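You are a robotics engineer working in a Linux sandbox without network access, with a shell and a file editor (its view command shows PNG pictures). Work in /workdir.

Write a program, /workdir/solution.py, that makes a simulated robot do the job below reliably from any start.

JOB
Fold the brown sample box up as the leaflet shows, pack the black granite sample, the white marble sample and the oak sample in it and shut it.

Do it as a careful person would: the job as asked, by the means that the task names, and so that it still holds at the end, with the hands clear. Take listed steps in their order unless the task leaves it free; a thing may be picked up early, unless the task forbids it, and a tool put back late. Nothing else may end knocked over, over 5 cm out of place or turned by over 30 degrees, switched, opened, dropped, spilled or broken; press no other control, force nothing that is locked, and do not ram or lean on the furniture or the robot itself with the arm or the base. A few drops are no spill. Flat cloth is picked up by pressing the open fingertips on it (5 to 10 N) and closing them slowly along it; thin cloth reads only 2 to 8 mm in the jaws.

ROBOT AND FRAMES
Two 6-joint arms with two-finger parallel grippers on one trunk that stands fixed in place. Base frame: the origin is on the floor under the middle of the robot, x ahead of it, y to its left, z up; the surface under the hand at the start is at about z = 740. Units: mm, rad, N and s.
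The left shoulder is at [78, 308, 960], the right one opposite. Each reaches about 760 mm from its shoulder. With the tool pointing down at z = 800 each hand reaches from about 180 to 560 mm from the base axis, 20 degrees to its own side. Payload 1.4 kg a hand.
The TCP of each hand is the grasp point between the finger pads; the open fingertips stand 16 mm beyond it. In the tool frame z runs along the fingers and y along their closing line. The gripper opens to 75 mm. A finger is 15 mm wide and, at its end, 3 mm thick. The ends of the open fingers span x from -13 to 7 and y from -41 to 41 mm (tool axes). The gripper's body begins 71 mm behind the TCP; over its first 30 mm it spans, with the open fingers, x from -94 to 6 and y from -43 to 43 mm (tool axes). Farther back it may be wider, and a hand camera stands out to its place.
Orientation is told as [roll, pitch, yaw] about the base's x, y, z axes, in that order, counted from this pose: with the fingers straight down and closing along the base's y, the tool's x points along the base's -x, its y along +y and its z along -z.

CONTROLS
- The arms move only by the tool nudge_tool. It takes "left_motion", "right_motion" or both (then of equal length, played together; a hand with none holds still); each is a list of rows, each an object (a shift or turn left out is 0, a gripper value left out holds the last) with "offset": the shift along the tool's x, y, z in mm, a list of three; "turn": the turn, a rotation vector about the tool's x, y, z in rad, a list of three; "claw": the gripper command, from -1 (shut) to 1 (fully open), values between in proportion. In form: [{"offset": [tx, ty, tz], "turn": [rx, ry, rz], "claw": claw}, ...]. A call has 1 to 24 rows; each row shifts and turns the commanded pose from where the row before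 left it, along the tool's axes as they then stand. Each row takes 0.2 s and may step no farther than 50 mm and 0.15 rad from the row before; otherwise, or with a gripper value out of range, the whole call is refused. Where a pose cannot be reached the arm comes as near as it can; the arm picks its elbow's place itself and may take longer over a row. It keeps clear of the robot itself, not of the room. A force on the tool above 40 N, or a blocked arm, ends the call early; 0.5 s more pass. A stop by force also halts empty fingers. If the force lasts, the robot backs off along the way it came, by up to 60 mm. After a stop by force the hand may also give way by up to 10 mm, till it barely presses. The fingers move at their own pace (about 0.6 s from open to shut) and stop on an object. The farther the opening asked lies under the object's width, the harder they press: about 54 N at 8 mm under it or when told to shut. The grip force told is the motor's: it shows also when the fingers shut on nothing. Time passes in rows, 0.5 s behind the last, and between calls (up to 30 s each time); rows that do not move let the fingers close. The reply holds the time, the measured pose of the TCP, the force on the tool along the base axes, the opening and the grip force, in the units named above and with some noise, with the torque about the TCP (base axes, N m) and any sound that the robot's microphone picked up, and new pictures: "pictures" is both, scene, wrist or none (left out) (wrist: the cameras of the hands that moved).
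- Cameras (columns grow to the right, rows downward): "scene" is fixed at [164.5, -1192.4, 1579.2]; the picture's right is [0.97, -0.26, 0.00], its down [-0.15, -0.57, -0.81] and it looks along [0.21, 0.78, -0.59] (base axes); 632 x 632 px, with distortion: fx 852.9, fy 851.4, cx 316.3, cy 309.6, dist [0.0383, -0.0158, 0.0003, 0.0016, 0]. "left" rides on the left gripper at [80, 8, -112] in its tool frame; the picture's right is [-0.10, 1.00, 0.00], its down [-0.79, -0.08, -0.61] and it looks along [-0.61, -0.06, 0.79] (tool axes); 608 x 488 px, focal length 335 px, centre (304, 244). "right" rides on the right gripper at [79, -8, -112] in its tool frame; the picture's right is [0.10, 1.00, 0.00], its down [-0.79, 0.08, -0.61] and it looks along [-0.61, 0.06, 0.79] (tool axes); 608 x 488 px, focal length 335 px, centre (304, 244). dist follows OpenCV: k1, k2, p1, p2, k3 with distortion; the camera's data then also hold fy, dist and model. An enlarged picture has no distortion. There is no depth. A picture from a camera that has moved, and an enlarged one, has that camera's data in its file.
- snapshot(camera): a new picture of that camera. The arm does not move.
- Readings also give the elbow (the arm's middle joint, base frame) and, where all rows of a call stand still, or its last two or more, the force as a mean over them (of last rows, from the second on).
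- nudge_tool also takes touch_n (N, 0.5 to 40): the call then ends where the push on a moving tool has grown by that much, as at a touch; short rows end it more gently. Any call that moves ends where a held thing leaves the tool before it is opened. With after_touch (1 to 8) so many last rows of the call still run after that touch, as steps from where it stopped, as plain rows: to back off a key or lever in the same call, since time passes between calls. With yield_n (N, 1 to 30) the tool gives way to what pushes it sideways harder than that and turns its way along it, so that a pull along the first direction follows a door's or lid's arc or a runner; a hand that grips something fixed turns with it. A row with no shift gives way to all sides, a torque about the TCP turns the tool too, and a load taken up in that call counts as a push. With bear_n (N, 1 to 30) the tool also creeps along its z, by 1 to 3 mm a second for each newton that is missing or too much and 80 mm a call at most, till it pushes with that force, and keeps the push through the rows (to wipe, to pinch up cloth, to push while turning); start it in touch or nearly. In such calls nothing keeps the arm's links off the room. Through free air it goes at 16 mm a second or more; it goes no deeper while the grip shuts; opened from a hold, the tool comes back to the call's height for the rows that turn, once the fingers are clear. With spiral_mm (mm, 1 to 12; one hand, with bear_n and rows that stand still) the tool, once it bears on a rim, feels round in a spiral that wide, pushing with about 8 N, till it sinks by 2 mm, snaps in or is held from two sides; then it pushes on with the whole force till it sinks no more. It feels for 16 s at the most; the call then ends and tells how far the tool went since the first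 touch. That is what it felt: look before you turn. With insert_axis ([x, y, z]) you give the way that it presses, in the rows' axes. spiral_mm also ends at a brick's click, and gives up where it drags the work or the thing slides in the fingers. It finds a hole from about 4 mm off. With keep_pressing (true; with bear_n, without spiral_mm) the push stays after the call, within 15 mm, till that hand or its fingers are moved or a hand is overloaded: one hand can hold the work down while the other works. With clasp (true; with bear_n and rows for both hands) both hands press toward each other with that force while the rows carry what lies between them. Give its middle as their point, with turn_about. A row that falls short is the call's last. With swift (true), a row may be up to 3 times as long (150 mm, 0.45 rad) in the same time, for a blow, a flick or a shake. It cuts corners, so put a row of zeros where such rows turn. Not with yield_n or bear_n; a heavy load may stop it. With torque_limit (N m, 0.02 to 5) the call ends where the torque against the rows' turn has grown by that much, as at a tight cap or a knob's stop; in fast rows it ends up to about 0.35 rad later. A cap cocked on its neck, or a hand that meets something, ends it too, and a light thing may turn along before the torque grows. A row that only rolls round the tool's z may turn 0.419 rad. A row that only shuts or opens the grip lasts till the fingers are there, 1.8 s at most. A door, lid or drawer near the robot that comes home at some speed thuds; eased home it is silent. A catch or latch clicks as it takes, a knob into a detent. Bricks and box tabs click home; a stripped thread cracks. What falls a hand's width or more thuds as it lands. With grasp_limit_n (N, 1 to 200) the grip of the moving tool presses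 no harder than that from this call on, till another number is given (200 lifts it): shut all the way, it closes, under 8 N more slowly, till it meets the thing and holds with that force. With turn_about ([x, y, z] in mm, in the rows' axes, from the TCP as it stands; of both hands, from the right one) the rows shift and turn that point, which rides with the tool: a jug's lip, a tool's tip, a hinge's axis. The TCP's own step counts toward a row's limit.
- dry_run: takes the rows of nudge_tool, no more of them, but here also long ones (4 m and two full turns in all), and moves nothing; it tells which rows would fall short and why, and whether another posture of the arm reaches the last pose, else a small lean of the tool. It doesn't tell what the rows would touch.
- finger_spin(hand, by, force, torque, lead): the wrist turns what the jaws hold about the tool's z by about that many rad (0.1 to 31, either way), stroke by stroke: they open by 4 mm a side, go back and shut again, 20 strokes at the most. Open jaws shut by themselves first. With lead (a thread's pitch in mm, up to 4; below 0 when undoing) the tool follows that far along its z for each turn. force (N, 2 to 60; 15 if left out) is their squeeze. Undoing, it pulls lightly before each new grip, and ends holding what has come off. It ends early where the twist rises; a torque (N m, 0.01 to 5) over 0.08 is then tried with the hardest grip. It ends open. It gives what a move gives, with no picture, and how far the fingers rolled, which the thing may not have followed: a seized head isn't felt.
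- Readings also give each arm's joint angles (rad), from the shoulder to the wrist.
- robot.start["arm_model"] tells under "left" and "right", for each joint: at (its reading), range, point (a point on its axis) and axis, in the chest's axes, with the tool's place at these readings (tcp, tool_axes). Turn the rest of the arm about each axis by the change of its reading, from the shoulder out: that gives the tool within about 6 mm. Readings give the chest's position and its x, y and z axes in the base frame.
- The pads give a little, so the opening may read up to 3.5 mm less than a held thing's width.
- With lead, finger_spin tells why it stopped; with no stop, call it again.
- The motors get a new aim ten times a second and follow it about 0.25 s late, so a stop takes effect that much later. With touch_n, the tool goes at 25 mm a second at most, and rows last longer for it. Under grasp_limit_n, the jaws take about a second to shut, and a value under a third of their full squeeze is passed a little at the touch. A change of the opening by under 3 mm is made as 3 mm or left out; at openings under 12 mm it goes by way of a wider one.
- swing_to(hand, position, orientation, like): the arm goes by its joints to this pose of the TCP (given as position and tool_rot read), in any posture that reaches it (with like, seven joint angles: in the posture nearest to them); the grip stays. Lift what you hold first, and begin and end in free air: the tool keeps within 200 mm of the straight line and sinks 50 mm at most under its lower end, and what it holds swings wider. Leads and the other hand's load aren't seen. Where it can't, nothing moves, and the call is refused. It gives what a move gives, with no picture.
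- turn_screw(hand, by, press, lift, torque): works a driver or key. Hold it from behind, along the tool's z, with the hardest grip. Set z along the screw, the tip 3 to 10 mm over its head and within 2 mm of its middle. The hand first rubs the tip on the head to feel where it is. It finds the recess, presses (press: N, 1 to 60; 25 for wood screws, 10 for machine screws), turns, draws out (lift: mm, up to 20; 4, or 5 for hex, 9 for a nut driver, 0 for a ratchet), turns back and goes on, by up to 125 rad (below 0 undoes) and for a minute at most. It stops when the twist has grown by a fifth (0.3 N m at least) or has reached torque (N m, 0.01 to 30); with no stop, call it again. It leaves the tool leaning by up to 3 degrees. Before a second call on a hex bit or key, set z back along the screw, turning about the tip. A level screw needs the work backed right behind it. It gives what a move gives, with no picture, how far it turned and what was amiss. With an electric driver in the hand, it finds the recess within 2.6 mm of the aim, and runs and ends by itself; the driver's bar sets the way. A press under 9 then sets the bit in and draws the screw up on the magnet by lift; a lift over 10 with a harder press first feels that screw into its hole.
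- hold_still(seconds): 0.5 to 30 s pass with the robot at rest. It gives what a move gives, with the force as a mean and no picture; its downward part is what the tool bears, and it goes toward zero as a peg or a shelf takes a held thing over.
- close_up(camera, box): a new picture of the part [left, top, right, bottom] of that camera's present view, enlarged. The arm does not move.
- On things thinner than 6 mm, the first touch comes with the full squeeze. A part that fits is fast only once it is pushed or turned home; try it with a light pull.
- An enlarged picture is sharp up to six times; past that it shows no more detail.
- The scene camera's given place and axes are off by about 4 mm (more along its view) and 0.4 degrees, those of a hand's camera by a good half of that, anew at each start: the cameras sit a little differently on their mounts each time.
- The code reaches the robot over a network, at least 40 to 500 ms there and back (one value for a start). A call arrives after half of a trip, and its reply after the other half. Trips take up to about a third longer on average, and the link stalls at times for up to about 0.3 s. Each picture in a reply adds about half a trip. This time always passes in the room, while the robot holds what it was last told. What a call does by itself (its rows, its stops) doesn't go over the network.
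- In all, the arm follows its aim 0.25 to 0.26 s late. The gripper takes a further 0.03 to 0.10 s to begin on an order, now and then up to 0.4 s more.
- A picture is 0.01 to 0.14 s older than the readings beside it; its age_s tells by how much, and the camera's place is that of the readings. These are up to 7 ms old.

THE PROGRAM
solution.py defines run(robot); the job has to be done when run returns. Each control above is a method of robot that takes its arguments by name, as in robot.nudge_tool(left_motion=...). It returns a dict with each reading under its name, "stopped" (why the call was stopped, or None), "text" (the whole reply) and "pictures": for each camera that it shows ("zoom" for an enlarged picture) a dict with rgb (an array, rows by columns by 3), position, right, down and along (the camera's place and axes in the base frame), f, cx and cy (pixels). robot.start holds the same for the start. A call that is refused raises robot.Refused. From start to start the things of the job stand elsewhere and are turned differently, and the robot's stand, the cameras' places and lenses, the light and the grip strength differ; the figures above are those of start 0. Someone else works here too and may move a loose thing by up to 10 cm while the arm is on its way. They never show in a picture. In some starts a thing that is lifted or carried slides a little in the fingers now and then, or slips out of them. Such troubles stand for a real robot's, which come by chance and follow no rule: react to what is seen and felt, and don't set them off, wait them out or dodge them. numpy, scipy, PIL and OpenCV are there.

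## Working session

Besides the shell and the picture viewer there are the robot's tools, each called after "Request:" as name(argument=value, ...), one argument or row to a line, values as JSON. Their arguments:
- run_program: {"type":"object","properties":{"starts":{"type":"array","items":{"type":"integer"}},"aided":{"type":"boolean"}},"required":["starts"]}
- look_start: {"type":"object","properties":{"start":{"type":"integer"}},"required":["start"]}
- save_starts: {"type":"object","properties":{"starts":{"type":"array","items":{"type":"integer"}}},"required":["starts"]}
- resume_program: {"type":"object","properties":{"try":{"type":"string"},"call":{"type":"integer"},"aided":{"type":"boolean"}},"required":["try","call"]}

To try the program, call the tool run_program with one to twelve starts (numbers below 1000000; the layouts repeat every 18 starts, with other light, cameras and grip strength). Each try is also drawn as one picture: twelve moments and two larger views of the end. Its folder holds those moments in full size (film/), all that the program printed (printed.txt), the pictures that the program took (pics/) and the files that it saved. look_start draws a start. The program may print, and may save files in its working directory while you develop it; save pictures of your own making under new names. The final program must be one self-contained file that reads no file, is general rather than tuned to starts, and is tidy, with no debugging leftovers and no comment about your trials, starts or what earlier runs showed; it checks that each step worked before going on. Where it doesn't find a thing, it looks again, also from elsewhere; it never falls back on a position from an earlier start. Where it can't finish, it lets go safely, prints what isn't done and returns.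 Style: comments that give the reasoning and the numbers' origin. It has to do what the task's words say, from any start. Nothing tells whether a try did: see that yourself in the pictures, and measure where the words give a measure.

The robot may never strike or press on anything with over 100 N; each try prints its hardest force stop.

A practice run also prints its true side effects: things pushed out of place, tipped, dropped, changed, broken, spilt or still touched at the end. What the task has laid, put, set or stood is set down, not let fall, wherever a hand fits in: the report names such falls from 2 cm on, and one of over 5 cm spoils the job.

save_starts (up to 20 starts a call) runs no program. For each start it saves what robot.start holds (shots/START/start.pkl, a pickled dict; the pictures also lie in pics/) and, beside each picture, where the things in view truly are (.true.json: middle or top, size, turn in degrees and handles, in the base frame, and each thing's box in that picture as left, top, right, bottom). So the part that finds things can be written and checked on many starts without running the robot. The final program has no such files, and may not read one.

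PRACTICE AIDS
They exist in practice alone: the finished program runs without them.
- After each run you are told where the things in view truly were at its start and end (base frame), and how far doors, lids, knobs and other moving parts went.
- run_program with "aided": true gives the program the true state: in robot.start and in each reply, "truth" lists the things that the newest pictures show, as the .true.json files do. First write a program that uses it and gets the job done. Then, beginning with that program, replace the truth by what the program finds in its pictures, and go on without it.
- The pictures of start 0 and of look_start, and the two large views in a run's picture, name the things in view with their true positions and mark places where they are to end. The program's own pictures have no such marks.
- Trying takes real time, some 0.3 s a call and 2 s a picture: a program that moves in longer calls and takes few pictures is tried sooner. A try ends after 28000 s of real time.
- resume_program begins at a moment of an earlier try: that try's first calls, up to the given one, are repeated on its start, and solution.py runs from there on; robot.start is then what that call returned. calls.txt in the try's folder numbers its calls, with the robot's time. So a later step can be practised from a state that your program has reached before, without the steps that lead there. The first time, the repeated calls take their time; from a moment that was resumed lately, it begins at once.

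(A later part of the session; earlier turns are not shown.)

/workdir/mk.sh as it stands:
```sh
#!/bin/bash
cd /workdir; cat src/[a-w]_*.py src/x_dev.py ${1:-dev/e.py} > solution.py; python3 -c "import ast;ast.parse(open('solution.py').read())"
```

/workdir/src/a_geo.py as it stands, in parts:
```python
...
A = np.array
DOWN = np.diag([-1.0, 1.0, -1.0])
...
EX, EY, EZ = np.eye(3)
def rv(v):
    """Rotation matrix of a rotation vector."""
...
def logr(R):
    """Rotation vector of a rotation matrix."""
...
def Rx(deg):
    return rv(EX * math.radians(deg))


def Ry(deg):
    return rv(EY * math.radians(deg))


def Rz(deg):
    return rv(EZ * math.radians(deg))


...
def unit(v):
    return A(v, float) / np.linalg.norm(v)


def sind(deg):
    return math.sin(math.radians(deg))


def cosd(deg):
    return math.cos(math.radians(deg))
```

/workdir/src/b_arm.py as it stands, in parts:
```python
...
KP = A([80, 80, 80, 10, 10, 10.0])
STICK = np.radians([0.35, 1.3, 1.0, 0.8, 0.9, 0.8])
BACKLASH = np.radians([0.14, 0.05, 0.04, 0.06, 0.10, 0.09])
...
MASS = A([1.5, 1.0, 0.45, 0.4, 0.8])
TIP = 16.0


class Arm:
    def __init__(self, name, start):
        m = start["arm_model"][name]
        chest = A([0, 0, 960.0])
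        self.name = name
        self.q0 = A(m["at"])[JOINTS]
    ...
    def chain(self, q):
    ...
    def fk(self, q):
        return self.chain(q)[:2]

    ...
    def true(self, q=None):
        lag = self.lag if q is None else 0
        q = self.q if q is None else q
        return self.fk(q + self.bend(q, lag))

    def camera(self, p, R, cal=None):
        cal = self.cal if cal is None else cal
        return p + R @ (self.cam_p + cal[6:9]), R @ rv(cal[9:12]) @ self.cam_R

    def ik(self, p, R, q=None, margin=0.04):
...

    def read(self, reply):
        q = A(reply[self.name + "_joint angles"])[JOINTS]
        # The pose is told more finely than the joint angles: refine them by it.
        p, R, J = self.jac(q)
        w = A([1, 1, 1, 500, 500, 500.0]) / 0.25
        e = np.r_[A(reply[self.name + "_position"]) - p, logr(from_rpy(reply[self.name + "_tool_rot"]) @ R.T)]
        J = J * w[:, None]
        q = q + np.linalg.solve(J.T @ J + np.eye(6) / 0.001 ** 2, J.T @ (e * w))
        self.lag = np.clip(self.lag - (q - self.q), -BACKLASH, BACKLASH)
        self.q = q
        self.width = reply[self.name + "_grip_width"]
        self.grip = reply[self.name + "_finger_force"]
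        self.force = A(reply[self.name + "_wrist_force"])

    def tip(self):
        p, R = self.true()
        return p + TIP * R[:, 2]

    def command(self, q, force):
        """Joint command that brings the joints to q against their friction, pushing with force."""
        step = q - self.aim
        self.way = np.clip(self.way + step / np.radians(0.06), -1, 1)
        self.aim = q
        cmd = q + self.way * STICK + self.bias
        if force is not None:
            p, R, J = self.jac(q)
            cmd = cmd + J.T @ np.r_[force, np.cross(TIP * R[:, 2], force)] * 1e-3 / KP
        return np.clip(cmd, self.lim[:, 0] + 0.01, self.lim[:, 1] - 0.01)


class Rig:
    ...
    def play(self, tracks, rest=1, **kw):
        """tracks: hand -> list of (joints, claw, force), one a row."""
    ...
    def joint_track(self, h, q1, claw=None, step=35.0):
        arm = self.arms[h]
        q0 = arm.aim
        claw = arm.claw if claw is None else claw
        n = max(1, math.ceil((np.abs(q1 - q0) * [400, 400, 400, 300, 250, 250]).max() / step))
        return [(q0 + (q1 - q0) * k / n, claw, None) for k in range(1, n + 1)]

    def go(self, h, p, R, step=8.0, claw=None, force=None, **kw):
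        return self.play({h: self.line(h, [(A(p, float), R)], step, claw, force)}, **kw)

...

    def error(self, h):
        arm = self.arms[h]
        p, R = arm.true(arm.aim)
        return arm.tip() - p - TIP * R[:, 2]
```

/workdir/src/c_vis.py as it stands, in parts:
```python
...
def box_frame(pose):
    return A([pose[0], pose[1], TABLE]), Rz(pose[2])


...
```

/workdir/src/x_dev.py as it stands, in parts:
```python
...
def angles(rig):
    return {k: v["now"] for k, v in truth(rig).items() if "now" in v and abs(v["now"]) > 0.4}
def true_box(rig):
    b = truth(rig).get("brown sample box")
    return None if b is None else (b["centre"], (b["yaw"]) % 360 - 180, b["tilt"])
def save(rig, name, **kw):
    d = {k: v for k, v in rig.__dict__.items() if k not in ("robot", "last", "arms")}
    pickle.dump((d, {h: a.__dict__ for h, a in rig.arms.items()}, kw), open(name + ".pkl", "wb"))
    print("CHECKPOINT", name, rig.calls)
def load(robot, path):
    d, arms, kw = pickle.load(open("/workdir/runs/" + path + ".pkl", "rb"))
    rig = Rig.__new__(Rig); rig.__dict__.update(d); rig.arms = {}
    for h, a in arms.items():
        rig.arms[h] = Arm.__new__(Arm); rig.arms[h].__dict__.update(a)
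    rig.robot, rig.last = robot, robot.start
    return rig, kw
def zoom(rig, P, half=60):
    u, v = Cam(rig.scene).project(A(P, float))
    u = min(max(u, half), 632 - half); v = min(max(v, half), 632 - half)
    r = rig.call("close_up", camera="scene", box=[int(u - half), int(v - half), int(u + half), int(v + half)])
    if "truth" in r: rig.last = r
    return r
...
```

```bash
cd /workdir
python3 - <<'EOF'
s=open('/workdir/src/b_arm.py').read()
s=s.replace("STICK = np.radians([0.35, 1.3, 1.0, 0.8, 0.9, 0.8])","STICK = np.radians([0.33, 1.5, 0.9, 0.88, 0.83, 0.7])\nDROOP = np.radians([0, -0.28, 0.0, -0.1, 0, 0])")
s=s.replace("cmd = q + self.way * STICK + self.bias","cmd = q + self.way * STICK + DROOP + self.bias")
open('/workdir/src/b_arm.py','w').write(s)
EOF
cat >> src/x_dev.py <<'EOF'
def tool(z, y):
    z = unit(z); y = unit(y - z * (y @ z))
    return np.c_[np.cross(y, z), y, z]
def claw_of(w): return w / 37.5 - 1
def montage(name, ims, cols=4, size=400):
    ims = [cv2.resize(i, (size, size * i.shape[0] // i.shape[1]), interpolation=cv2.INTER_AREA) for i in ims]
    ims = [np.pad(i, ((0, size - i.shape[0]), (0, 0), (0, 0))) for i in ims]
    while len(ims) % cols: ims.append(ims[0] * 0)
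    cv2.imwrite(name + ".png", np.vstack([np.hstack(ims[i:i + cols]) for i in range(0, len(ims), cols)])[..., ::-1])
EOF
cat > dev/e.py <<'EOF'
def run(robot):
    rig,_=load(robot,'007_start4/cal')
    o,Rb=box_frame(rig.pose);X,Y=Rb[:,0],Rb[:,1]
    W=lambda *p:o+Rb@A(p,float)
    L,Rr=rig.arms['left'],rig.arms['right']
    ims=[]
    def snap(P,half=55): ims.append(zoom(rig,P,half)['pictures']['zoom']['rgb'])
    def rep(tag,R=None,pt=None):
        p,R=Rr.true(); print(tag,Rb.T@(p+R@pt-o),'F',Rb.T@Rr.force,angles(rig),true_box(rig),rig.calls)
    # hold
    Rl=tool(-EZ-0.3*Y+0.0*X,X)
    if (Rl[:,0]@Y)<0: Rl=tool(Rl[:,2],-X)
    ph=W(25,45,3)
    rig.play({'left':rig.joint_track('left',L.ik(ph+[0,0,70],Rl)[0],claw=-1)})
    rig.go('left',ph+[0,0,5],Rl); rig.go('left',ph,Rl,step=2,force=A([0,0,-12.]),rest=3)
    print('hold',Rb.T@(L.tip()-o),L.force,np.degrees(L.q))
    save(rig,'held')
    for al in (12,28,45):
        w=30
        R=tool(-EZ*cosd(al)+X*sind(al),X); s=1
        if R[:,0]@Y>0: R=tool(R[:,2],-X); s=-1
        pt=A([0,-s*w/2,TIP]); off=R@(A([0,0,TIP])-pt)
        y0=-30
        rig.play({'right':rig.joint_track('right',Rr.ik(W(-150,y0,70),R)[0],claw=claw_of(w))})
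        rig.go('right',W(-146,y0,8)+off,R,rest=2); rep('above',R,pt)
        rig.go('right',W(-146,y0,-1)+off,R,step=2,rest=2); rep('down',R,pt)
        rig.go('right',W(-138,y0,-1)+off,R,step=2,rest=2); rep('edge',R,pt)
        rig.go('right',W(-138,y0,-1)+off,R,step=2,rest=2,force=2.5*X); snap(W(-130,y0,20)); rep('push',R,pt)
        for z in (4,9,14):
            rig.go('right',W(-138+z*z/94,y0,z)+off,R,step=2,rest=2,force=2.5*X+0.5*EZ)
            if z>5: snap(W(-130,y0,20))
            rep('lift',R,pt)
        rig.go('right',W(-155,y0,14)+off,R,step=4);rig.go('right',W(-155,y0,60)+off,R); snap(W(-130,y0,20)); rep('free',R,pt)
        if angles(rig).get('right side',0)>8: break
    montage('m',ims)
EOF
./mk.sh
```

```text
(no output)
```

Request:
resume_program(
  try="007_start4",
  call=23,
  aided=true,
)

```text
start 4: the program ran to its end; ended at 131 s after 46 calls; force stops 0; side effects: ws box is still touched; picture: runs/009_start4/film.png
truly, at the start (base frame, mm): brown sample box middle [430.0, -36.0, 741.0], turned 163.0 degrees; black granite sample middle [463.0, 298.0, 762.0], turned -109.0 degrees; brown sample box inside top [429.0, -37.0, 743.0], turned 163.0 degrees; white marble sample middle [541.0, 266.0, 762.0], turned -116.0 degrees; oak sample middle [620.0, 235.0, 762.0], turned -110.0 degrees; brown sample box right side middle [320.0, -2.0, 741.0], turned to 0.0 degrees (shut 90.0, open 0.0); brown sample box right back ear middle [289.0, -103.0, 741.0], turned to 0.0 degrees (shut 90.0, open 0.0); brown sample box right front ear middle [351.0, 100.0, 741.0], turned to -0.0 degrees (shut 90.0, open 0.0); brown sample box back wall middle [399.0, -137.0, 741.0], turned to -0.0 degrees (shut 90.0, open 0.0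); brown sample box right lid wing middle [269.0, -205.0, 741.0], turned to 0.0 degrees (shut 90.0, open 0.0); brown sample box front wall middle [460.0, 65.0, 741.0], turned to -0.0 degrees (shut 90.0, open 0.0); brown sample box wall top middle [468.0, 91.0, 741.0], turned to -0.0 degrees (shut 90.0, open 0.0); brown sample box inner wall middle [476.0, 116.0, 741.0], turned to 0.0 degrees (shut 90.0, open 0.0); brown sample box lid middle [370.0, -232.0, 741.0], turned to 0.0 degrees (shut 90.0, open 0.0); sample board middle [541.0, 266.0, 746.0], turned -112.0 degrees; brown sample box left side middle [540.0, -69.0, 741.0], turned to 0.0 degrees (shut 90.0, open 0.0)
truly, at the end (base frame, mm): brown sample box middle [431.0, -37.0, 741.0], turned 164.0 degrees; black granite sample middle [463.0, 298.0, 762.0], turned -109.0 degrees; brown sample box inside top [431.0, -39.0, 743.0], turned 164.0 degrees; oak sample middle [620.0, 235.0, 762.0], turned -110.0 degrees; brown sample box front wall middle [460.0, 64.0, 742.0], turned to 0.0 degrees (shut 90.0, open 0.0); brown sample box right back ear middle [292.0, -106.0, 742.0], turned to 0.0 degrees (shut 90.0, open 0.0); brown sample box wall top middle [468.0, 90.0, 742.0], turned to -0.0 degrees (shut 90.0, open 0.0); brown sample box left side middle [542.0, -69.0, 742.0], turned to 0.0 degrees (shut 90.0, open 0.0); brown sample box left front ear middle [571.0, 35.0, 742.0], turned to 0.0 degrees (shut 90.0, open 0.0); brown sample box inner wall middle [475.0, 116.0, 742.0], turned to -0.0 degrees (shut 90.0, open 0.0); brown sample box back wall middle [402.0, -138.0, 741.0], turned to 0.0 degrees (shut 90.0, open 0.0); brown sample box right lid wing middle [273.0, -208.0, 742.0], turned to 0.0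 degrees (shut 90.0, open 0.0); brown sample box right side middle [321.0, -5.0, 742.0], turned to 0.1 degrees (shut 90.0, open 0.0); brown sample box right front ear middle [350.0, 98.0, 742.0], turned to -0.0 degrees (shut 90.0, open 0.0); brown sample box lid middle [375.0, -234.0, 741.0], turned to -0.0 degrees (shut 90.0, open 0.0); brown sample box left back ear middle [513.0, -169.0, 742.0], turned to 0.0 degrees (shut 90.0, open 0.0)
truly, parts that move: brown sample box right side turns from 90 (shut) to 0 (open) degrees: 0 at the start, 0 to 0.1 on the way, 0.1 at the end; brown sample box right back ear turns from 90 (shut) to 0 (open) degrees: 0 at the start, 0 to 0 on the way, 0 at the end; brown sample box right front ear turns from 90 (shut) to 0 (open) degrees: -0 at the start, -0 to -0 on the way, -0 at the end; brown sample box back wall turns from 90 (shut) to 0 (open) degrees: -0 at the start, -0 to -0 on the way, 0 at the end; brown sample box right lid wing turns from 90 (shut) to 0 (open) degrees: 0 at the start, 0 to 0 on the way, 0 at the end; brown sample box front wall turns from 90 (shut) to 0 (open) degrees: -0 at the start, -0 to -0 on the way, 0 at the end; brown sample box wall top turns from 90 (shut) to 0 (open) degrees: -0 at the start, -0 to -0 on the way, -0 at the end; brown sample box inner wall turns from 90 (shut) to 0 (open) degrees: 0 at the start, 0 to 0 on the way, -0 at the end
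3.5] {} ([430.0, -36.0, 741.0], -17.0, 0) 29
down [ -62.6 -109.7   29.2] F [-0.7  0.8  3.2] {} ([430.0, -36.0, 741.0], -17.0, 0) 30
TEXT 31 ['right hand out of reach, approached as far as the arm can: row 1 (row 1: the arm would meet the other arm; short by 13.0 mm and 0.017 rad)']
edge [ -62.6 -109.7   29.1] F [-1.4 -0.2  2.3] {} ([430.0, -36.0, 741.0], -17.0, 0) 31
TEXT 32 ['right hand out of reach, approached as far as the arm can: row 1 (row 1: the arm would meet the other arm; short by 9.0 mm and 0.035 rad)']
push [ -61.6 -109.2   29. ] F [-0.6  0.5  1.8] {} ([430.0, -36.0, 741.0], -17.0, 0) 33
TEXT 34 ['right hand out of reach, approached as far as the arm can: row 1 (row 1: the arm would meet the other arm; short by 23.0 mm and 0.052 rad)']
lift [ -61.5 -109.3   29. ] F [-1.6 -0.4  2.7] {} ([430.0, -36.0, 741.0], -17.0, 0) 34
lift [ -61.  -109.8   29. ] F [-1.8  0.3  1.8] {} ([430.0, -36.0, 741.0], -17.0, 0) 36
lift [ -60.6 -110.1   29. ] F [-1.1  0.4  0.8] {} ([430.0, -36.0, 741.0], -17.0, 0) 38
free [ -91.2 -109.8   59.2] F [ 0.3 -0.5 -3.1] {} ([430.0, -36.0, 741.0], -17.0, 0) 41
above [ -97.3 -115.5    4.1] F [-1.4  1.4  3.7] {} ([430.0, -36.0, 741.0], -17.0, 0) 43
down [ -97.5 -115.9    3.5] F [-2.5  0.2  9.8] {} ([430.0, -36.0, 741.0], -17.0, 0) 44
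edge [ -96.2 -115.9    3.2] F [-7.3 -3.2 10.5] {} ([430.0, -36.0, 741.0], -17.0, 0) 45
push [ -93.4 -116.4    3.5] F [-8.5 -4.5  9.9] {} ([430.0, -36.0, 741.0], -17.0, 0) 47
lift [ -78.2 -123.1    5.9] F [-0.8  0.9 -3.8] {} ([430.0, -36.0, 741.0], -17.0, 0) 48
lift [ -76.7 -121.2    9.3] F [ 0.1  0.8 -3.4] {} ([430.0, -36.0, 741.0], -17.0, 0) 50
lift [ -73.8 -118.3   13.4] F [ 0.2  0.6 -3.6] {} ([430.0, -36.0, 741.0], -17.0, 0) 52
free [ -93.8 -110.4   60.9] F [-0.5 -0.9 -3.9] {} ([430.0, -36.0, 741.0], -17.0, 0) 55
above [ -96.4 -117.6    5.2] F [-0.9  0.   4.2] {} ([430.0, -36.0, 741.0], -17.0, 0) 57
down [ -95.6 -118.5    4.4] F [-3.6 -2.1 11.5] {} ([430.0, -36.0, 741.0], -17.0, 0) 58
edge [ -91.5 -118.6    4.3] F [-4.8  4.9  3. ] {} ([430.0, -36.0, 741.0], -17.0, 0) 59
push [ -89.  -119.7    4.4] F [-5.2  7.   4.7] {} ([431.0, -37.0, 741.0], -16.0, 0) 61
lift [ -83.  -124.3    5.7] F [ 0.4  3.6 -1.3] {} ([431.0, -37.0, 741.0], -16.0, 0) 62
lift [ -83.2 -125.1    6. ] F [-0.3  4.4 -3.6] {} ([431.0, -37.0, 741.0], -16.0, 0) 64
lift [ -80.6 -122.7   11.2] F [-0.8  5.  -3.2] {} ([431.0, -37.0, 741.0], -16.0, 0) 66
free [ -96.1 -108.    59.9] F [ 0.2  0.1 -2.9] {} ([431.0, -37.0, 741.0], -16.0, 0) 69
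```

```bash
cd /workdir; head -c 1500 runs/009_start4/printed.txt
```

```text
hold [21.4 45.8  0.8] [ 1.9 -1.6 15.5] [ 35.6  64.   56.2  55.9  75.4 -69.3]
CHECKPOINT held 27
TEXT 28 ['right hand out of reach, approached as far as the arm can: row 16 (row 16: the arm would meet the other arm; short by 6.0 mm and 0.017 rad)']
above [ -63.  -110.    38.9] F [-0.8 -0.3  3.5] {} ([430.0, -36.0, 741.0], -17.0, 0) 29
down [ -62.6 -109.7   29.2] F [-0.7  0.8  3.2] {} ([430.0, -36.0, 741.0], -17.0, 0) 30
TEXT 31 ['right hand out of reach, approached as far as the arm can: row 1 (row 1: the arm would meet the other arm; short by 13.0 mm and 0.017 rad)']
edge [ -62.6 -109.7   29.1] F [-1.4 -0.2  2.3] {} ([430.0, -36.0, 741.0], -17.0, 0) 31
TEXT 32 ['right hand out of reach, approached as far as the arm can: row 1 (row 1: the arm would meet the other arm; short by 9.0 mm and 0.035 rad)']
push [ -61.6 -109.2   29. ] F [-0.6  0.5  1.8] {} ([430.0, -36.0, 741.0], -17.0, 0) 33
TEXT 34 ['right hand out of reach, approached as far as the arm can: row 1 (row 1: the arm would meet the other arm; short by 23.0 mm and 0.052 rad)']
lift [ -61.5 -109.3   29. ] F [-1.6 -0.4  2.7] {} ([430.0, -36.0, 741.0], -17.0, 0) 34
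lift [ -61.  -109.8   29. ] F [-1.8  0.3  1.8] {} ([430.0, -36.0, 741.0], -17.0, 0) 36
lift [ -60.6 -110.1   29. ] F [-1.1  0.4  0.8] {} ([430.0, -36.0, 741.0], -17.0, 0) 38
free [ -91.2 -109.8   59.2] F [ 0.3 -0.5 -3.1] {} ([430.0, -36.0, 741.0], -17.0, 0) 41
above [ -97.3 -115.5    4.1] F [-1.4  1.4  3.7] {} ([430.0, -36.0, 741.0], -17.0, 0) 43
down [ -97.5 -1
```

View /workdir/runs/009_start4/film/05_89s.png

```text
The path /workdir/runs/009_start4/film/05_89s.png does not exist. Please provide a valid path.
```

```bash
cd /workdir; ls runs/009_start4/film; python3 -c "
from PIL import Image
import glob
fs=sorted(glob.glob('runs/009_start4/film/*.png'))
a=Image.open(fs[3]);print(a.size)
im=Image.new('RGB',(1264,632));im.paste(a,(0,0));im.paste(Image.open(fs[-1]),(632,0));im.save('dev/a.png')"
```

```text
00_51s.png
01_56s.png
02_64s.png
03_78s.png
04_84s.png
05_91s.png
06_98s.png
07_103s.png
08_110s.png
09_124s.png
10_131s.png
11_131s.png
(640, 400)
```

View /workdir/dev/a.png

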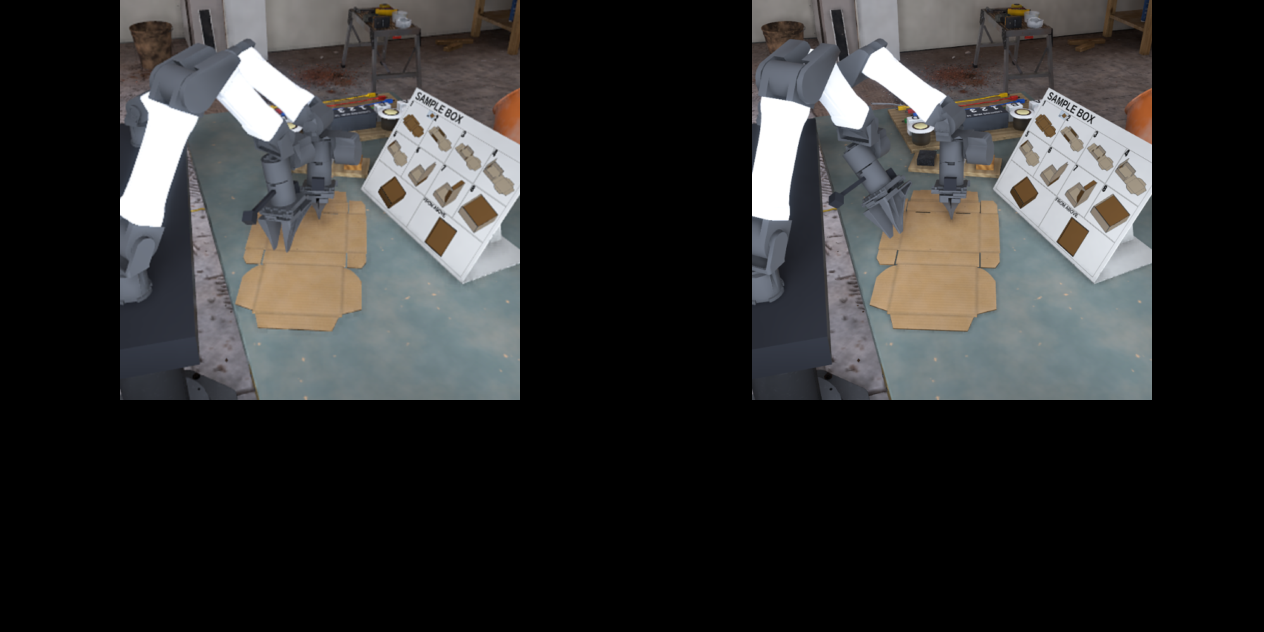

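```bash
cd /workdir; cat > dev/e.py <<'EOF'
def run(robot):
    rig,_=load(robot,'007_start4/cal')
    L,Rr=rig.arms['left'],rig.arms['right']
    rng=np.random.default_rng(0);D=[]
    def rnd(arm,p,sg):
        for _ in range(200):
            az=math.degrees(math.atan2(p[1]-300*sg,p[0]-60))
            R=Rz(az)@Ry(rng.uniform(-55,15))@Rx(rng.uniform(-45,45))@Rz(rng.uniform(-110,110))@DOWN
            q,e=arm.ik(p,R,arm.q0,margin=0.1)
            if e<0.2: return q
    for rep in range(8):
        while True:
            pl=A([rng.uniform(300,400),rng.uniform(-60,60),830]);ql=rnd(L,pl,1)
            if ql is not None: break
        rig.play({'left':rig.joint_track('left',ql,claw=1 if rep%2 else -1),'right':[(Rr.aim,1 if rep//2%2 else -1,None)]},rest=3)
        for k in range(30):
            d=rng.normal(size=3)*[50,20,25]
            q1=rnd(Rr,pl+d,-1)
            if q1 is None: continue
            p1,R1=Rr.fk(q1)
            qa=q1.copy();qa[0]-=0.75
            qs=[Rr.cmd+(qa-Rr.cmd)*i/3 for i in range(3)]+[qa+(q1-qa)*s for s in np.linspace(0,1.1,22)]
            ps=[Rr.fk(q) for q in qs]
            rows=[{"offset": (a[1].T @ (b[0] - a[0])).tolist(), "turn": logr(a[1].T @ b[1]).tolist()} for a, b in zip(ps, ps[1:])]
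            try: r=robot.dry_run(right_motion=rows)
            except Exception as e: print(e); continue
            if rep==0 and k<2: print(r)
            D.append(dict(ql=L.q.copy(),qlc=L.cmd.copy(),wl=L.width,wr=Rr.width,qs=qs[1:],text=r['text']))
        pickle.dump(D,open('dry.pkl','wb'))
EOF
./mk.sh
```

```text
(no output)
```

Request:
resume_program(
  try="007_start4",
  call=23,
)

```text
start 4: the program ran to its end; ended at 160 s after 249 calls; force stops 0; side effects: none; picture: runs/010_start4/film.png
truly, at the start (base frame, mm): brown sample box middle [430.0, -36.0, 741.0], turned 163.0 degrees; black granite sample middle [463.0, 298.0, 762.0], turned -109.0 degrees; brown sample box inside top [429.0, -37.0, 743.0], turned 163.0 degrees; white marble sample middle [541.0, 266.0, 762.0], turned -116.0 degrees; oak sample middle [620.0, 235.0, 762.0], turned -110.0 degrees; brown sample box right side middle [320.0, -2.0, 741.0], turned to 0.0 degrees (shut 90.0, open 0.0); brown sample box right back ear middle [289.0, -103.0, 741.0], turned to 0.0 degrees (shut 90.0, open 0.0); brown sample box right front ear middle [351.0, 100.0, 741.0], turned to -0.0 degrees (shut 90.0, open 0.0); brown sample box back wall middle [399.0, -137.0, 741.0], turned to -0.0 degrees (shut 90.0, open 0.0); brown sample box right lid wing middle [269.0, -205.0, 741.0], turned to 0.0 degrees (shut 90.0, open 0.0); brown sample box front wall middle [460.0, 65.0, 741.0], turned to -0.0 degrees (shut 90.0, open 0.0); brown sample box wall top middle [468.0, 91.0, 741.0], turned to -0.0 degrees (shut 90.0, open 0.0); brown sample box inner wall middle [476.0, 116.0, 741.0], turned to 0.0 degrees (shut 90.0, open 0.0); brown sample box lid middle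 [370.0, -232.0, 741.0], turned to 0.0 degrees (shut 90.0, open 0.0); sample board middle [541.0, 266.0, 746.0], turned -112.0 degrees; brown sample box left side middle [540.0, -69.0, 741.0], turned to 0.0 degrees (shut 90.0, open 0.0)
truly, at the end (base frame, mm): brown sample box middle [430.0, -36.0, 741.0], turned 163.0 degrees; brown sample box inside top [429.0, -37.0, 743.0], turned 163.0 degrees; white marble sample middle [541.0, 266.0, 762.0], turned -116.0 degrees; oak sample middle [620.0, 235.0, 762.0], turned -110.0 degrees; brown sample box back wall middle [399.0, -137.0, 741.0], turned to -0.0 degrees (shut 90.0, open 0.0); brown sample box right side middle [320.0, -2.0, 741.0], turned to 0.0 degrees (shut 90.0, open 0.0); brown sample box right back ear middle [289.0, -103.0, 741.0], turned to 0.0 degrees (shut 90.0, open 0.0); brown sample box front wall middle [460.0, 65.0, 741.0], turned to -0.0 degrees (shut 90.0, open 0.0); brown sample box left side middle [540.0, -69.0, 741.0], turned to 0.0 degrees (shut 90.0, open 0.0); brown sample box right front ear middle [351.0, 100.0, 741.0], turned to -0.0 degrees (shut 90.0, open 0.0); brown sample box left back ear middle [509.0, -169.0, 741.0], turned to 0.0 degrees (shut 90.0, open 0.0); brown sample box wall top middle [468.0, 91.0, 741.0], turned to -0.0 degrees (shut 90.0, open 0.0); brown sample box lid middle [370.0, -232.0, 741.0], turned to 0.0 degrees (shut 90.0, open 0.0); brown sample box right lid wing middle [269.0, -205.0, 741.0], turned to 0.0 degrees (shut 90.0, open 0.0); brown sample box inner wall middle [476.0, 116.0, 741.0], turned to 0.0 degrees (shut 90.0, open 0.0); brown sample box left front ear middle [571.0, 34.0, 741.0], turned to -0.0 degrees (shut 90.0, open 0.0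)
truly, parts that move: brown sample box right side turns from 90 (shut) to 0 (open) degrees: 0 at the start, 0 to 0 on the way, 0 at the end; brown sample box right back ear turns from 90 (shut) to 0 (open) degrees: 0 at the start, 0 to 0 on the way, 0 at the end; brown sample box right front ear turns from 90 (shut) to 0 (open) degrees: -0 at the start, -0 to -0 on the way, -0 at the end; brown sample box back wall turns from 90 (shut) to 0 (open) degrees: -0 at the start, -0 to -0 on the way, -0 at the end; brown sample box right lid wing turns from 90 (shut) to 0 (open) degrees: 0 at the start, 0 to 0 on the way, 0 at the end; brown sample box front wall turns from 90 (shut) to 0 (open) degrees: -0 at the start, -0 to -0 on the way, -0 at the end; brown sample box wall top turns from 90 (shut) to 0 (open) degrees: -0 at the start, -0 to -0 on the way, -0 at the end; brown sample box inner wall turns from 90 (shut) to 0 (open) degrees: 0 at the start, 0 to 0 on the way, 0 at the end
{'stopped': None, 'text': 'every row is in reach', 'every row is in reach': '', 'pictures': {}}
{'stopped': None, 'text': 'right hand would fall short: row 20, 21, 22, 23, 24 (row 20: the arm would meet the other arm; short by 10.0 mm and 0.035 rad; another posture of the arm reaches the last pose)', 'right hand would fall short': 'row 20, 21, 22, 23, 24 (row 20: the arm would meet the other arm; short by 10.0 mm and 0.035 rad; another posture of the arm reaches the last pose)', 'pictures': {}}
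```

```bash
cd /workdir; python3 - <<'EOF'
s=open('/workdir/src/b_arm.py').read()
s=s.replace('''    def read(self, reply):''','''    def balls(self, q, width):
        """The arm as spheres (centres, radii): links, wrist motors, gripper, camera."""
        p, R, P, W = self.chain(q)
        fore = unit(P[3] - P[2])
        knee = P[3] - 245 * (rv(W[2] * 0.24) @ fore)
        out = unit(P[4] - (p + R @ [-45, 0, -166.5]))
        t = np.linspace(0, 1, 7)[:, None]
        side = 1 if self.name == "left" else -1
        hand = np.vstack([HAND_BALLS * [1, side, 1, 1], FINGER_BALLS + [0, width / 2, 0, 0],
                          FINGER_BALLS * [1, -1, 1, 1] - [0, width / 2, 0, 0]])
        C = np.vstack([P[1] + t[1:] * (P[2] - P[1]), knee + t * (P[3] - knee), (P[3] + P[4]) / 2, P[4], P[4] + 25 * out,
                       hand[:, :3] @ R.T + p])
        return C, np.r_[LINK_RADII, hand[:, 3]]

    def read(self, reply):''')
s=s.replace('''TIP = 16.0
''','''TIP = 16.0
LINK_RADII = A([36.0] * 5 + [46] + [40] + [33] * 5 + [38] + [34, 36, 36])
HAND_BALLS = A([[-45, 0, -165, 36], [-45, 0, -135, 33], [-45, 0, -105, 33]]
               + [[x, y, -76, 17] for x in (-82, -45, -6) for y in (-30, 0, 30)]
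               + [[5, 3, -117, 12], [30, 5, -116, 10], [55, 7, -115, 10], [84, 8, -117, 20]], float)
FINGER_BALLS = A([[0, 1, 11, 7], [-5, 2, -2, 11], [-12, 3, -20, 17], [-8, 8, -48, 17], [-36, 8, -46, 17], [-62, 9, -57, 13],
                  [-84, 9, -59, 13]], float)
''')
open('/workdir/src/b_arm.py','w').write(s)
EOF
cat > dev/lib.py <<'EOF'
import glob
exec(''.join(open(f).read() for f in sorted(glob.glob('/workdir/src/[a-x]_*.py'))))
class FakeRobot:
    def __init__(s,n): s.start=pickle.load(open(f'/workdir/shots/{n}/start.pkl','rb'))
EOF
cat > dev/an3.py <<'EOF'
exec(open('dev/lib.py').read())
import re
rig=Rig(FakeRobot(4));L,R=rig.arms['left'],rig.arms['right']
D=pickle.load(open('runs/010_start4/dry.pkl','rb'))
names=['up']*5+['elbow','knee']+['fore']*5+['j4','j45','j5','j5o','j6a','j6b','j6c']+['body']*9+['stalk']*3+['cam']+(['tip']*3+['fing']*4)*2
def gap(ql,wl,qr,wr):
    a,ra=L.balls(ql,wl);b,rb=R.balls(qr,wr)
    d=np.linalg.norm(a[:,None]-b[None],axis=2)-ra[:,None]-rb[None]
    i,j=np.unravel_index(d.argmin(),d.shape);return d.min(),tuple(sorted((names[i],names[j])))
from collections import defaultdict
S=defaultdict(list)
for d in D:
    m=re.search(r'\(row (\d+): ([^;]*);(?: short by ([\d.]+) mm)?',d['text'])
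    if not m:
        g=min(gap(d['ql'],d['wl'],q,d['wr']) for q in d['qs']);S['free'].append(round(g[0]));continue
    if 'other arm' not in m[2]: S[m[2]].append(0);continue
    k=int(m[1])-1
    q=d['qs'][k];qp=d['qs'][k-1];st=np.linalg.norm(R.fk(q)[0]-R.fk(qp)[0])
    qb=q+(qp-q)*min(1.5,float(m[3])/st)
    g=gap(d['ql'],d['wl'],qb,d['wr']);S[g[1]].append(round(g[0]))
for k,v in S.items(): print(k,sorted(v))
EOF
python3 dev/an3.py
```

```text
free [-40, -34, -34, -32, -31, -31, -31, -30, -30, -30, -30, -29, -29, -29, -29, -27, -27, -27, -27, -27, -26, -26, -26, -26, -26, -26, -24, -24, -24, -24, -24, -23, -23, -23, -22, -22, -22, -22, -22, -21, -21, -21, -20, -20, -20, -19, -18, -17, -15, -15, -15, -14, -13, -12, -12, -12, -11, -10, -10, -9, -9, -9, -9, -8, -7, -6, -4, 0, 3, 5, 6, 7, 11, 11, 18, 19, 32]
('body', 'fing') [-28, -27, -27, -26, -23, -22, -22, -22, -21, -21, -21, -19, -18, -16, -15, -10, -9, 0]
('body', 'body') [-31, -31, -25, -24, -24, -24, -23, -21, -21, -21, -18, -18, -17, -17, -16, -16, -13, -3, 2, 3, 3]
('body', 'j5o') [-10, -8, -8, -7, -7, -5, 9]
('j5o', 'j5o') [-8, -7, -6, -2, -1, 3, 3, 5, 5, 5, 7, 7]
the arm would meet the robot's body [0, 0, 0]
('fing', 'stalk') [-16, -5, 2]
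('fing', 'fing') [-25, -19, -19, -12, -9, -5, -3]
('fing', 'j5') [-8, -3, -3, 0, 8]
('j45', 'j5o') [3, 10, 12, 18]
('cam', 'fing') [-31, -16, -7, -2, 4]
('fing', 'j6c') [-37, -31, -30, -29, -28, -26, -26, -25, -20, -17]
('body', 'cam') [-26, -17, -9]
('j4', 'j5o') [7, 9, 9, 10, 13, 14, 14, 17, 18, 18]
('j5o', 'j6a') [-5, -2, 3, 5, 10, 11, 12, 13]
('cam', 'j5o') [-7, 1, 2, 2]
('fore', 'j5o') [3, 4, 5, 6, 7, 9, 14]
('body', 'tip') [-19, -17]
('j5', 'j5o') [-3, 0, 3, 4]
('cam', 'j6b') [-18, -12]
('cam', 'j6c') [-42, -38, -26]
('body', 'j6a') [-14, -8, -8, -4, 7]
('fing', 'j5o') [-12, -2]
('fing', 'j6b') [-10, -6, 3]
('body', 'j6c') [-31, -26]
('fing', 'tip') [-28, -28, -25, -17, -13, 2]
('stalk', 'tip') [-11]
('fing', 'j6a') [8]
('j6c', 'tip') [-34]
('cam', 'stalk') [-16]
('body', 'stalk') [-1]
('cam', 'tip') [-16]
('j6c', 'stalk') [-20]
```

```bash
cd /workdir
python3 - <<'EOF'
s=open('/workdir/src/b_arm.py').read()
s=s.replace("[33] * 5 + [38] + [34, 36, 36])","[35] * 5 + [45] + [40, 38, 42])")
s=s.replace('''    def error(self, h):''','''    def gap(self, ql, qr, wl=0, wr=0):
        a, ra = self.arms["left"].balls(ql, wl)
        b, rb = self.arms["right"].balls(qr, wr)
        return (np.linalg.norm(a[:, None] - b[None], axis=2) - ra[:, None] - rb[None]).min()

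    def error(self, h):''')
open('/workdir/src/b_arm.py','w').write(s)
EOF
cat >> src/x_dev.py <<'EOF'
def iktip(arm, p, R, q=None): return arm.ik(p - TIP * R[:, 2], R, q)
def best_hold(rig, h, points, others, w_other, n=250, seed=0):
    arm = rig.arms[h]; sg = 1 if h == "left" else -1
    rng = np.random.default_rng(seed); best = None
    for _ in range(n):
        p = points[rng.integers(len(points))]
        az = math.degrees(math.atan2(p[1] - 300 * sg, p[0] - 60))
        a, b, c = rng.uniform(-45, 10), rng.uniform(-35, 35), rng.uniform(-100, 100)
        R = Rz(az) @ Ry(a) @ Rx(b) @ Rz(c) @ DOWN
        q, e = arm.ik(p - TIP * R[:, 2], R, arm.q0, margin=0.12)
        if e > 0.3: continue
        g = min(rig.gap(q, o, 0, w_other) if h == "left" else rig.gap(o, q, w_other, 0) for o in others)
        v = unit(p - arm.chain(q)[2][3])
        cost = 3 * max(0, 25 - g) + math.degrees(math.acos(-v[2])) + 0.1 * abs(c)
        if best is None or cost < best[0]: best = (cost, p, R, q, g, (a, b, c))
    print("hold", h, round(best[0]), round(best[4]), A(best[5]))
    return best[1:4]
EOF
cat > dev/e.py <<'EOF'
def run(robot):
    rig,_=load(robot,'007_start4/cal')
    o,Rb=box_frame(rig.pose);X,Y=Rb[:,0],Rb[:,1]
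    W=lambda *p:o+Rb@A(p,float)
    L,Rr=rig.arms['left'],rig.arms['right']
    ims=[]
    def snap(P,half=55): ims.append(zoom(rig,P,half)['pictures']['zoom']['rgb'])
    def rep(tag,R=None,pt=None):
        p,R=Rr.true(); print(tag,Rb.T@(p+R@pt-o),'F',Rb.T@Rr.force,angles(rig),true_box(rig)[:2],rig.calls)
    y0=-45;w=30
    def ori(al):
        R=tool(-EZ*cosd(al)+X*sind(al),X); s=1
        if R[:,0]@Y>0: R=tool(R[:,2],-X); s=-1
        pt=A([0,-s*w/2,TIP]); return R,pt,R@(A([0,0,TIP])-pt)
    others=[iktip(Rr,W(-135,y0,z)+ori(a)[2],ori(a)[0],Rr.q0)[0] for a in (12,28,45) for z in (0,60)]
    ph,Rl,ql=best_hold(rig,'left',[W(x,y,3) for x in (0,30,60) for y in (30,60)],others,w)
    rig.play({'left':rig.joint_track('left',iktip(L,ph+[0,0,70],Rl,ql)[0],claw=-1)})
    rig.go('left',ph+[0,0,5],Rl); rig.go('left',ph,Rl,step=2,force=A([0,0,-12.]),rest=3)
    print('hold',Rb.T@(L.tip()-o),Rb.T@(ph-o),L.force,np.degrees(L.q))
    save(rig,'held')
    for al in (12,28,45):
        R,pt,off=ori(al)
        rig.play({'right':rig.joint_track('right',iktip(Rr,W(-150,y0,60)+off,R)[0],claw=claw_of(w))})
        rig.go('right',W(-146,y0,8)+off,R,rest=2); rep('above',R,pt)
        rig.go('right',W(-146,y0,-1)+off,R,step=2,rest=2); rep('down',R,pt)
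        rig.go('right',W(-138,y0,-1)+off,R,step=2,rest=2); rep('edge',R,pt)
        rig.go('right',W(-138,y0,-1)+off,R,step=2,rest=2,force=2.5*X); snap(W(-130,y0,20)); rep('push',R,pt)
        for z in (4,9,14):
            rig.go('right',W(-138+z*z/94,y0,z)+off,R,step=2,rest=2,force=2.5*X+0.5*EZ)
            if z>5: snap(W(-130,y0,20))
            rep('lift',R,pt)
        rig.go('right',W(-155,y0,14)+off,R,step=4);rig.go('right',W(-155,y0,60)+off,R); snap(W(-130,y0,20)); rep('free',R,pt)
        if angles(rig).get('right side',0)>8: break
    montage('m',ims)
EOF
./mk.sh
```

```text
(no output)
```

Request:
resume_program(
  try="007_start4",
  call=23,
  aided=true,
)

```text
start 4: the program ran to its end; ended at 132 s after 45 calls; force stops 0; side effects: ws box is still touched; picture: runs/011_start4/film.png
truly, at the start (base frame, mm): brown sample box middle [430.0, -36.0, 741.0], turned 163.0 degrees; black granite sample middle [463.0, 298.0, 762.0], turned -109.0 degrees; brown sample box inside top [429.0, -37.0, 743.0], turned 163.0 degrees; white marble sample middle [541.0, 266.0, 762.0], turned -116.0 degrees; oak sample middle [620.0, 235.0, 762.0], turned -110.0 degrees; brown sample box right side middle [320.0, -2.0, 741.0], turned to 0.0 degrees (shut 90.0, open 0.0); brown sample box right back ear middle [289.0, -103.0, 741.0], turned to 0.0 degrees (shut 90.0, open 0.0); brown sample box right front ear middle [351.0, 100.0, 741.0], turned to -0.0 degrees (shut 90.0, open 0.0); brown sample box back wall middle [399.0, -137.0, 741.0], turned to -0.0 degrees (shut 90.0, open 0.0); brown sample box right lid wing middle [269.0, -205.0, 741.0], turned to 0.0 degrees (shut 90.0, open 0.0); brown sample box front wall middle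 [460.0, 65.0, 741.0], turned to -0.0 degrees (shut 90.0, open 0.0); brown sample box wall top middle [468.0, 91.0, 741.0], turned to -0.0 degrees (shut 90.0, open 0.0); brown sample box inner wall middle [476.0, 116.0, 741.0], turned to 0.0 degrees (shut 90.0, open 0.0); brown sample box lid middle [370.0, -232.0, 741.0], turned to 0.0 degrees (shut 90.0, open 0.0); sample board middle [541.0, 266.0, 746.0], turned -112.0 degrees; brown sample box left side middle [540.0, -69.0, 741.0], turned to 0.0 degrees (shut 90.0, open 0.0)
truly, at the end (base frame, mm): brown sample box middle [431.0, -37.0, 741.0], turned 164.0 degrees; black granite sample middle [463.0, 298.0, 762.0], turned -109.0 degrees; brown sample box inside top [430.0, -38.0, 743.0], turned 164.0 degrees; white marble sample middle [541.0, 266.0, 762.0], turned -116.0 degrees; oak sample middle [620.0, 235.0, 762.0], turned -110.0 degrees; brown sample box front wall middle [461.0, 64.0, 742.0], turned to 0.0 degrees (shut 90.0, open 0.0); brown sample box wall top middle [468.0, 90.0, 742.0], turned to -0.0 degrees (shut 90.0, open 0.0); brown sample box inner wall middle [476.0, 115.0, 742.0], turned to -0.0 degrees (shut 90.0, open 0.0); brown sample box left front ear middle [571.0, 34.0, 742.0], turned to 0.0 degrees (shut 90.0, open 0.0); brown sample box right side middle [320.0, -4.0, 742.0], turned to 1.3 degrees (shut 90.0, open 0.0); brown sample box left side middle [541.0, -69.0, 742.0], turned to 0.0 degrees (shut 90.0, open 0.0); brown sample box right back ear middle [291.0, -104.0, 742.0], turned to -0.0 degrees (shut 90.0, open 0.0); brown sample box right front ear middle [351.0, 99.0, 742.0], turned to -0.0 degrees (shut 90.0, open 0.0); brown sample box back wall middle [401.0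, -138.0, 741.0], turned to -0.0 degrees (shut 90.0, open 0.0); brown sample box right lid wing middle [271.0, -206.0, 742.0], turned to 0.0 degrees (shut 90.0, open 0.0); brown sample box left back ear middle [511.0, -170.0, 742.0], turned to 0.0 degrees (shut 90.0, open 0.0)
truly, parts that move: brown sample box right side turns from 90 (shut) to 0 (open) degrees: 0 at the start, 0 to 1.4 on the way, 1.3 at the end; brown sample box right back ear turns from 90 (shut) to 0 (open) degrees: 0 at the start, 0 to 0 on the way, -0 at the end; brown sample box right front ear turns from 90 (shut) to 0 (open) degrees: -0 at the start, -0 to -0 on the way, -0 at the end; brown sample box back wall turns from 90 (shut) to 0 (open) degrees: -0 at the start, -0 to -0 on the way, -0 at the end; brown sample box right lid wing turns from 90 (shut) to 0 (open) degrees: 0 at the start, 0 to 0 on the way, 0 at the end; brown sample box front wall turns from 90 (shut) to 0 (open) degrees: -0 at the start, -0 to -0 on the way, 0 at the end; brown sample box wall top turns from 90 (shut) to 0 (open) degrees: -0 at the start, -0 to -0 on the way, -0 at the end; brown sample box inner wall turns from 90 (shut) to 0 (open) degrees: 0 at the start, 0 to 0 on the way, -0 at the end
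 -17.0) 29
edge [-145.4  -45.5    1. ] F [-2.9 -5.5  3. ] {} ([430.0, -36.0, 741.0], -17.0) 30
push [-138.7  -45.     1.8] F [-3.8 -6.4  1.6] {} ([430.0, -36.0, 741.0], -17.0) 32
lift [-132.7  -43.3    9.2] F [-0.5  1.4 -3.6] {'right side': 1.4} ([430.0, -36.0, 741.0], -17.0) 33
lift [-131.9  -41.8   12.4] F [-0.7  0.7 -3. ] {'right side': 1.4} ([430.0, -36.0, 741.0], -17.0) 35
lift [-129.7  -39.4   16.6] F [-0.2  0.7 -3.7] {'right side': 1.4} ([430.0, -36.0, 741.0], -17.0) 37
TEXT 39 ['right hand out of reach, approached as far as the arm can: row 6 (row 6: the arm would meet the other arm; short by 4.0 mm and 0.0 rad)']
free [-152.9  -47.    57.7] F [ 0.8  0.3 -3.1] {'right side': 1.4} ([430.0, -36.0, 741.0], -17.0) 40
above [-148.5  -46.6    2.7] F [-0.4 -0.7  2.5] {'right side': 1.3} ([430.0, -36.0, 741.0], -17.0) 42
down [-148.5  -46.9    2.2] F [-3.  -0.7  9.5] {'right side': 1.3} ([430.0, -36.0, 741.0], -17.0) 43
edge [-147.3  -46.1    2.1] F [-6.2 -6.   9.8] {'right side': 1.3} ([430.0, -36.0, 741.0], -17.0) 44
push [-146.8  -46.3    2.2] F [-7.5 -2.8  9.2] {'right side': 1.3} ([430.0, -36.0, 741.0], -17.0) 46
lift [-137.8  -46.3    2.9] F [-2.4  1.  -3.2] {'right side': 1.0} ([431.0, -36.0, 741.0], -16.0) 47
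lift [-136.   -44.6    6.5] F [-1.6  0.9 -3.9] {'right side': 1.3} ([431.0, -37.0, 741.0], -16.0) 49
lift [-132.5  -41.2   12.9] F [-0.5 -0.3 -3.5] {'right side': 1.3} ([431.0, -37.0, 741.0], -16.0) 51
free [-153.8  -45.2   56.7] F [ 0.2  1.2 -4. ] {'right side': 1.3} ([431.0, -37.0, 741.0], -16.0) 54
TEXT 56 ["right hand out of reach, approached as far as the arm can: row 7 (row 7: the arm would meet the robot's body; short by 7.0 mm and 0.0 rad)"]
above [-149.4  -46.2    8.3] F [-0.6  1.1  2.6] {'right side': 1.3} ([431.0, -37.0, 741.0], -16.0) 56
down [-149.2  -45.9    7.9] F [-2.   0.9  2.7] {'right side': 1.3} ([431.0, -37.0, 741.0], -16.0) 57
edge [-141.7  -46.3    7.7] F [-1.2  5.6 -3.3] {'right side': 1.3} ([431.0, -37.0, 741.0], -16.0) 58
push [-136.9  -46.2    8.3] F [-0.7  5.7 -3.5] {'right side': 1.3} ([431.0, -37.0, 741.0], -16.0) 60
lift [-136.6  -47.9   15. ] F [-0.9  4.  -3.8] {'right side': 1.3} ([431.0, -37.0, 741.0], -16.0) 61
lift [-136.4  -48.4   19.6] F [-0.8  3.3 -3.3] {'right side': 1.3} ([431.0, -37.0, 741.0], -16.0) 63
lift [-135.7  -50.    23.4] F [-1.6  2.6 -4.6] {'right side': 1.3} ([431.0, -37.0, 741.0], -16.0) 65
free [-157.3  -44.8   70.3] F [ 1.  -0.7 -2.9] {'right side': 1.3} ([431.0, -37.0, 741.0], -16.0) 68
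```

```bash
cd /workdir; head -6 runs/011_start4/printed.txt
```

```text
hold left 9 43 [-14.8 -14.5  -8.7]
hold [27.4 61.   0.1] [30. 60.  3.] [ 5.  -1.6 16.7] [ 30.7  62.2  61.2  44.4  76.  -11.7]
CHECKPOINT held 26
above [-147.6  -45.2    7.8] F [-0.   0.8  2.9] {} ([430.0, -36.0, 741.0], -17.0) 28
down [-146.9  -45.4    1.2] F [-1.  -0.4  5.3] {} ([430.0, -36.0, 741.0], -17.0) 29
edge [-145.4  -45.5    1. ] F [-2.9 -5.5  3. ] {} ([430.0, -36.0, 741.0], -17.0) 30
```

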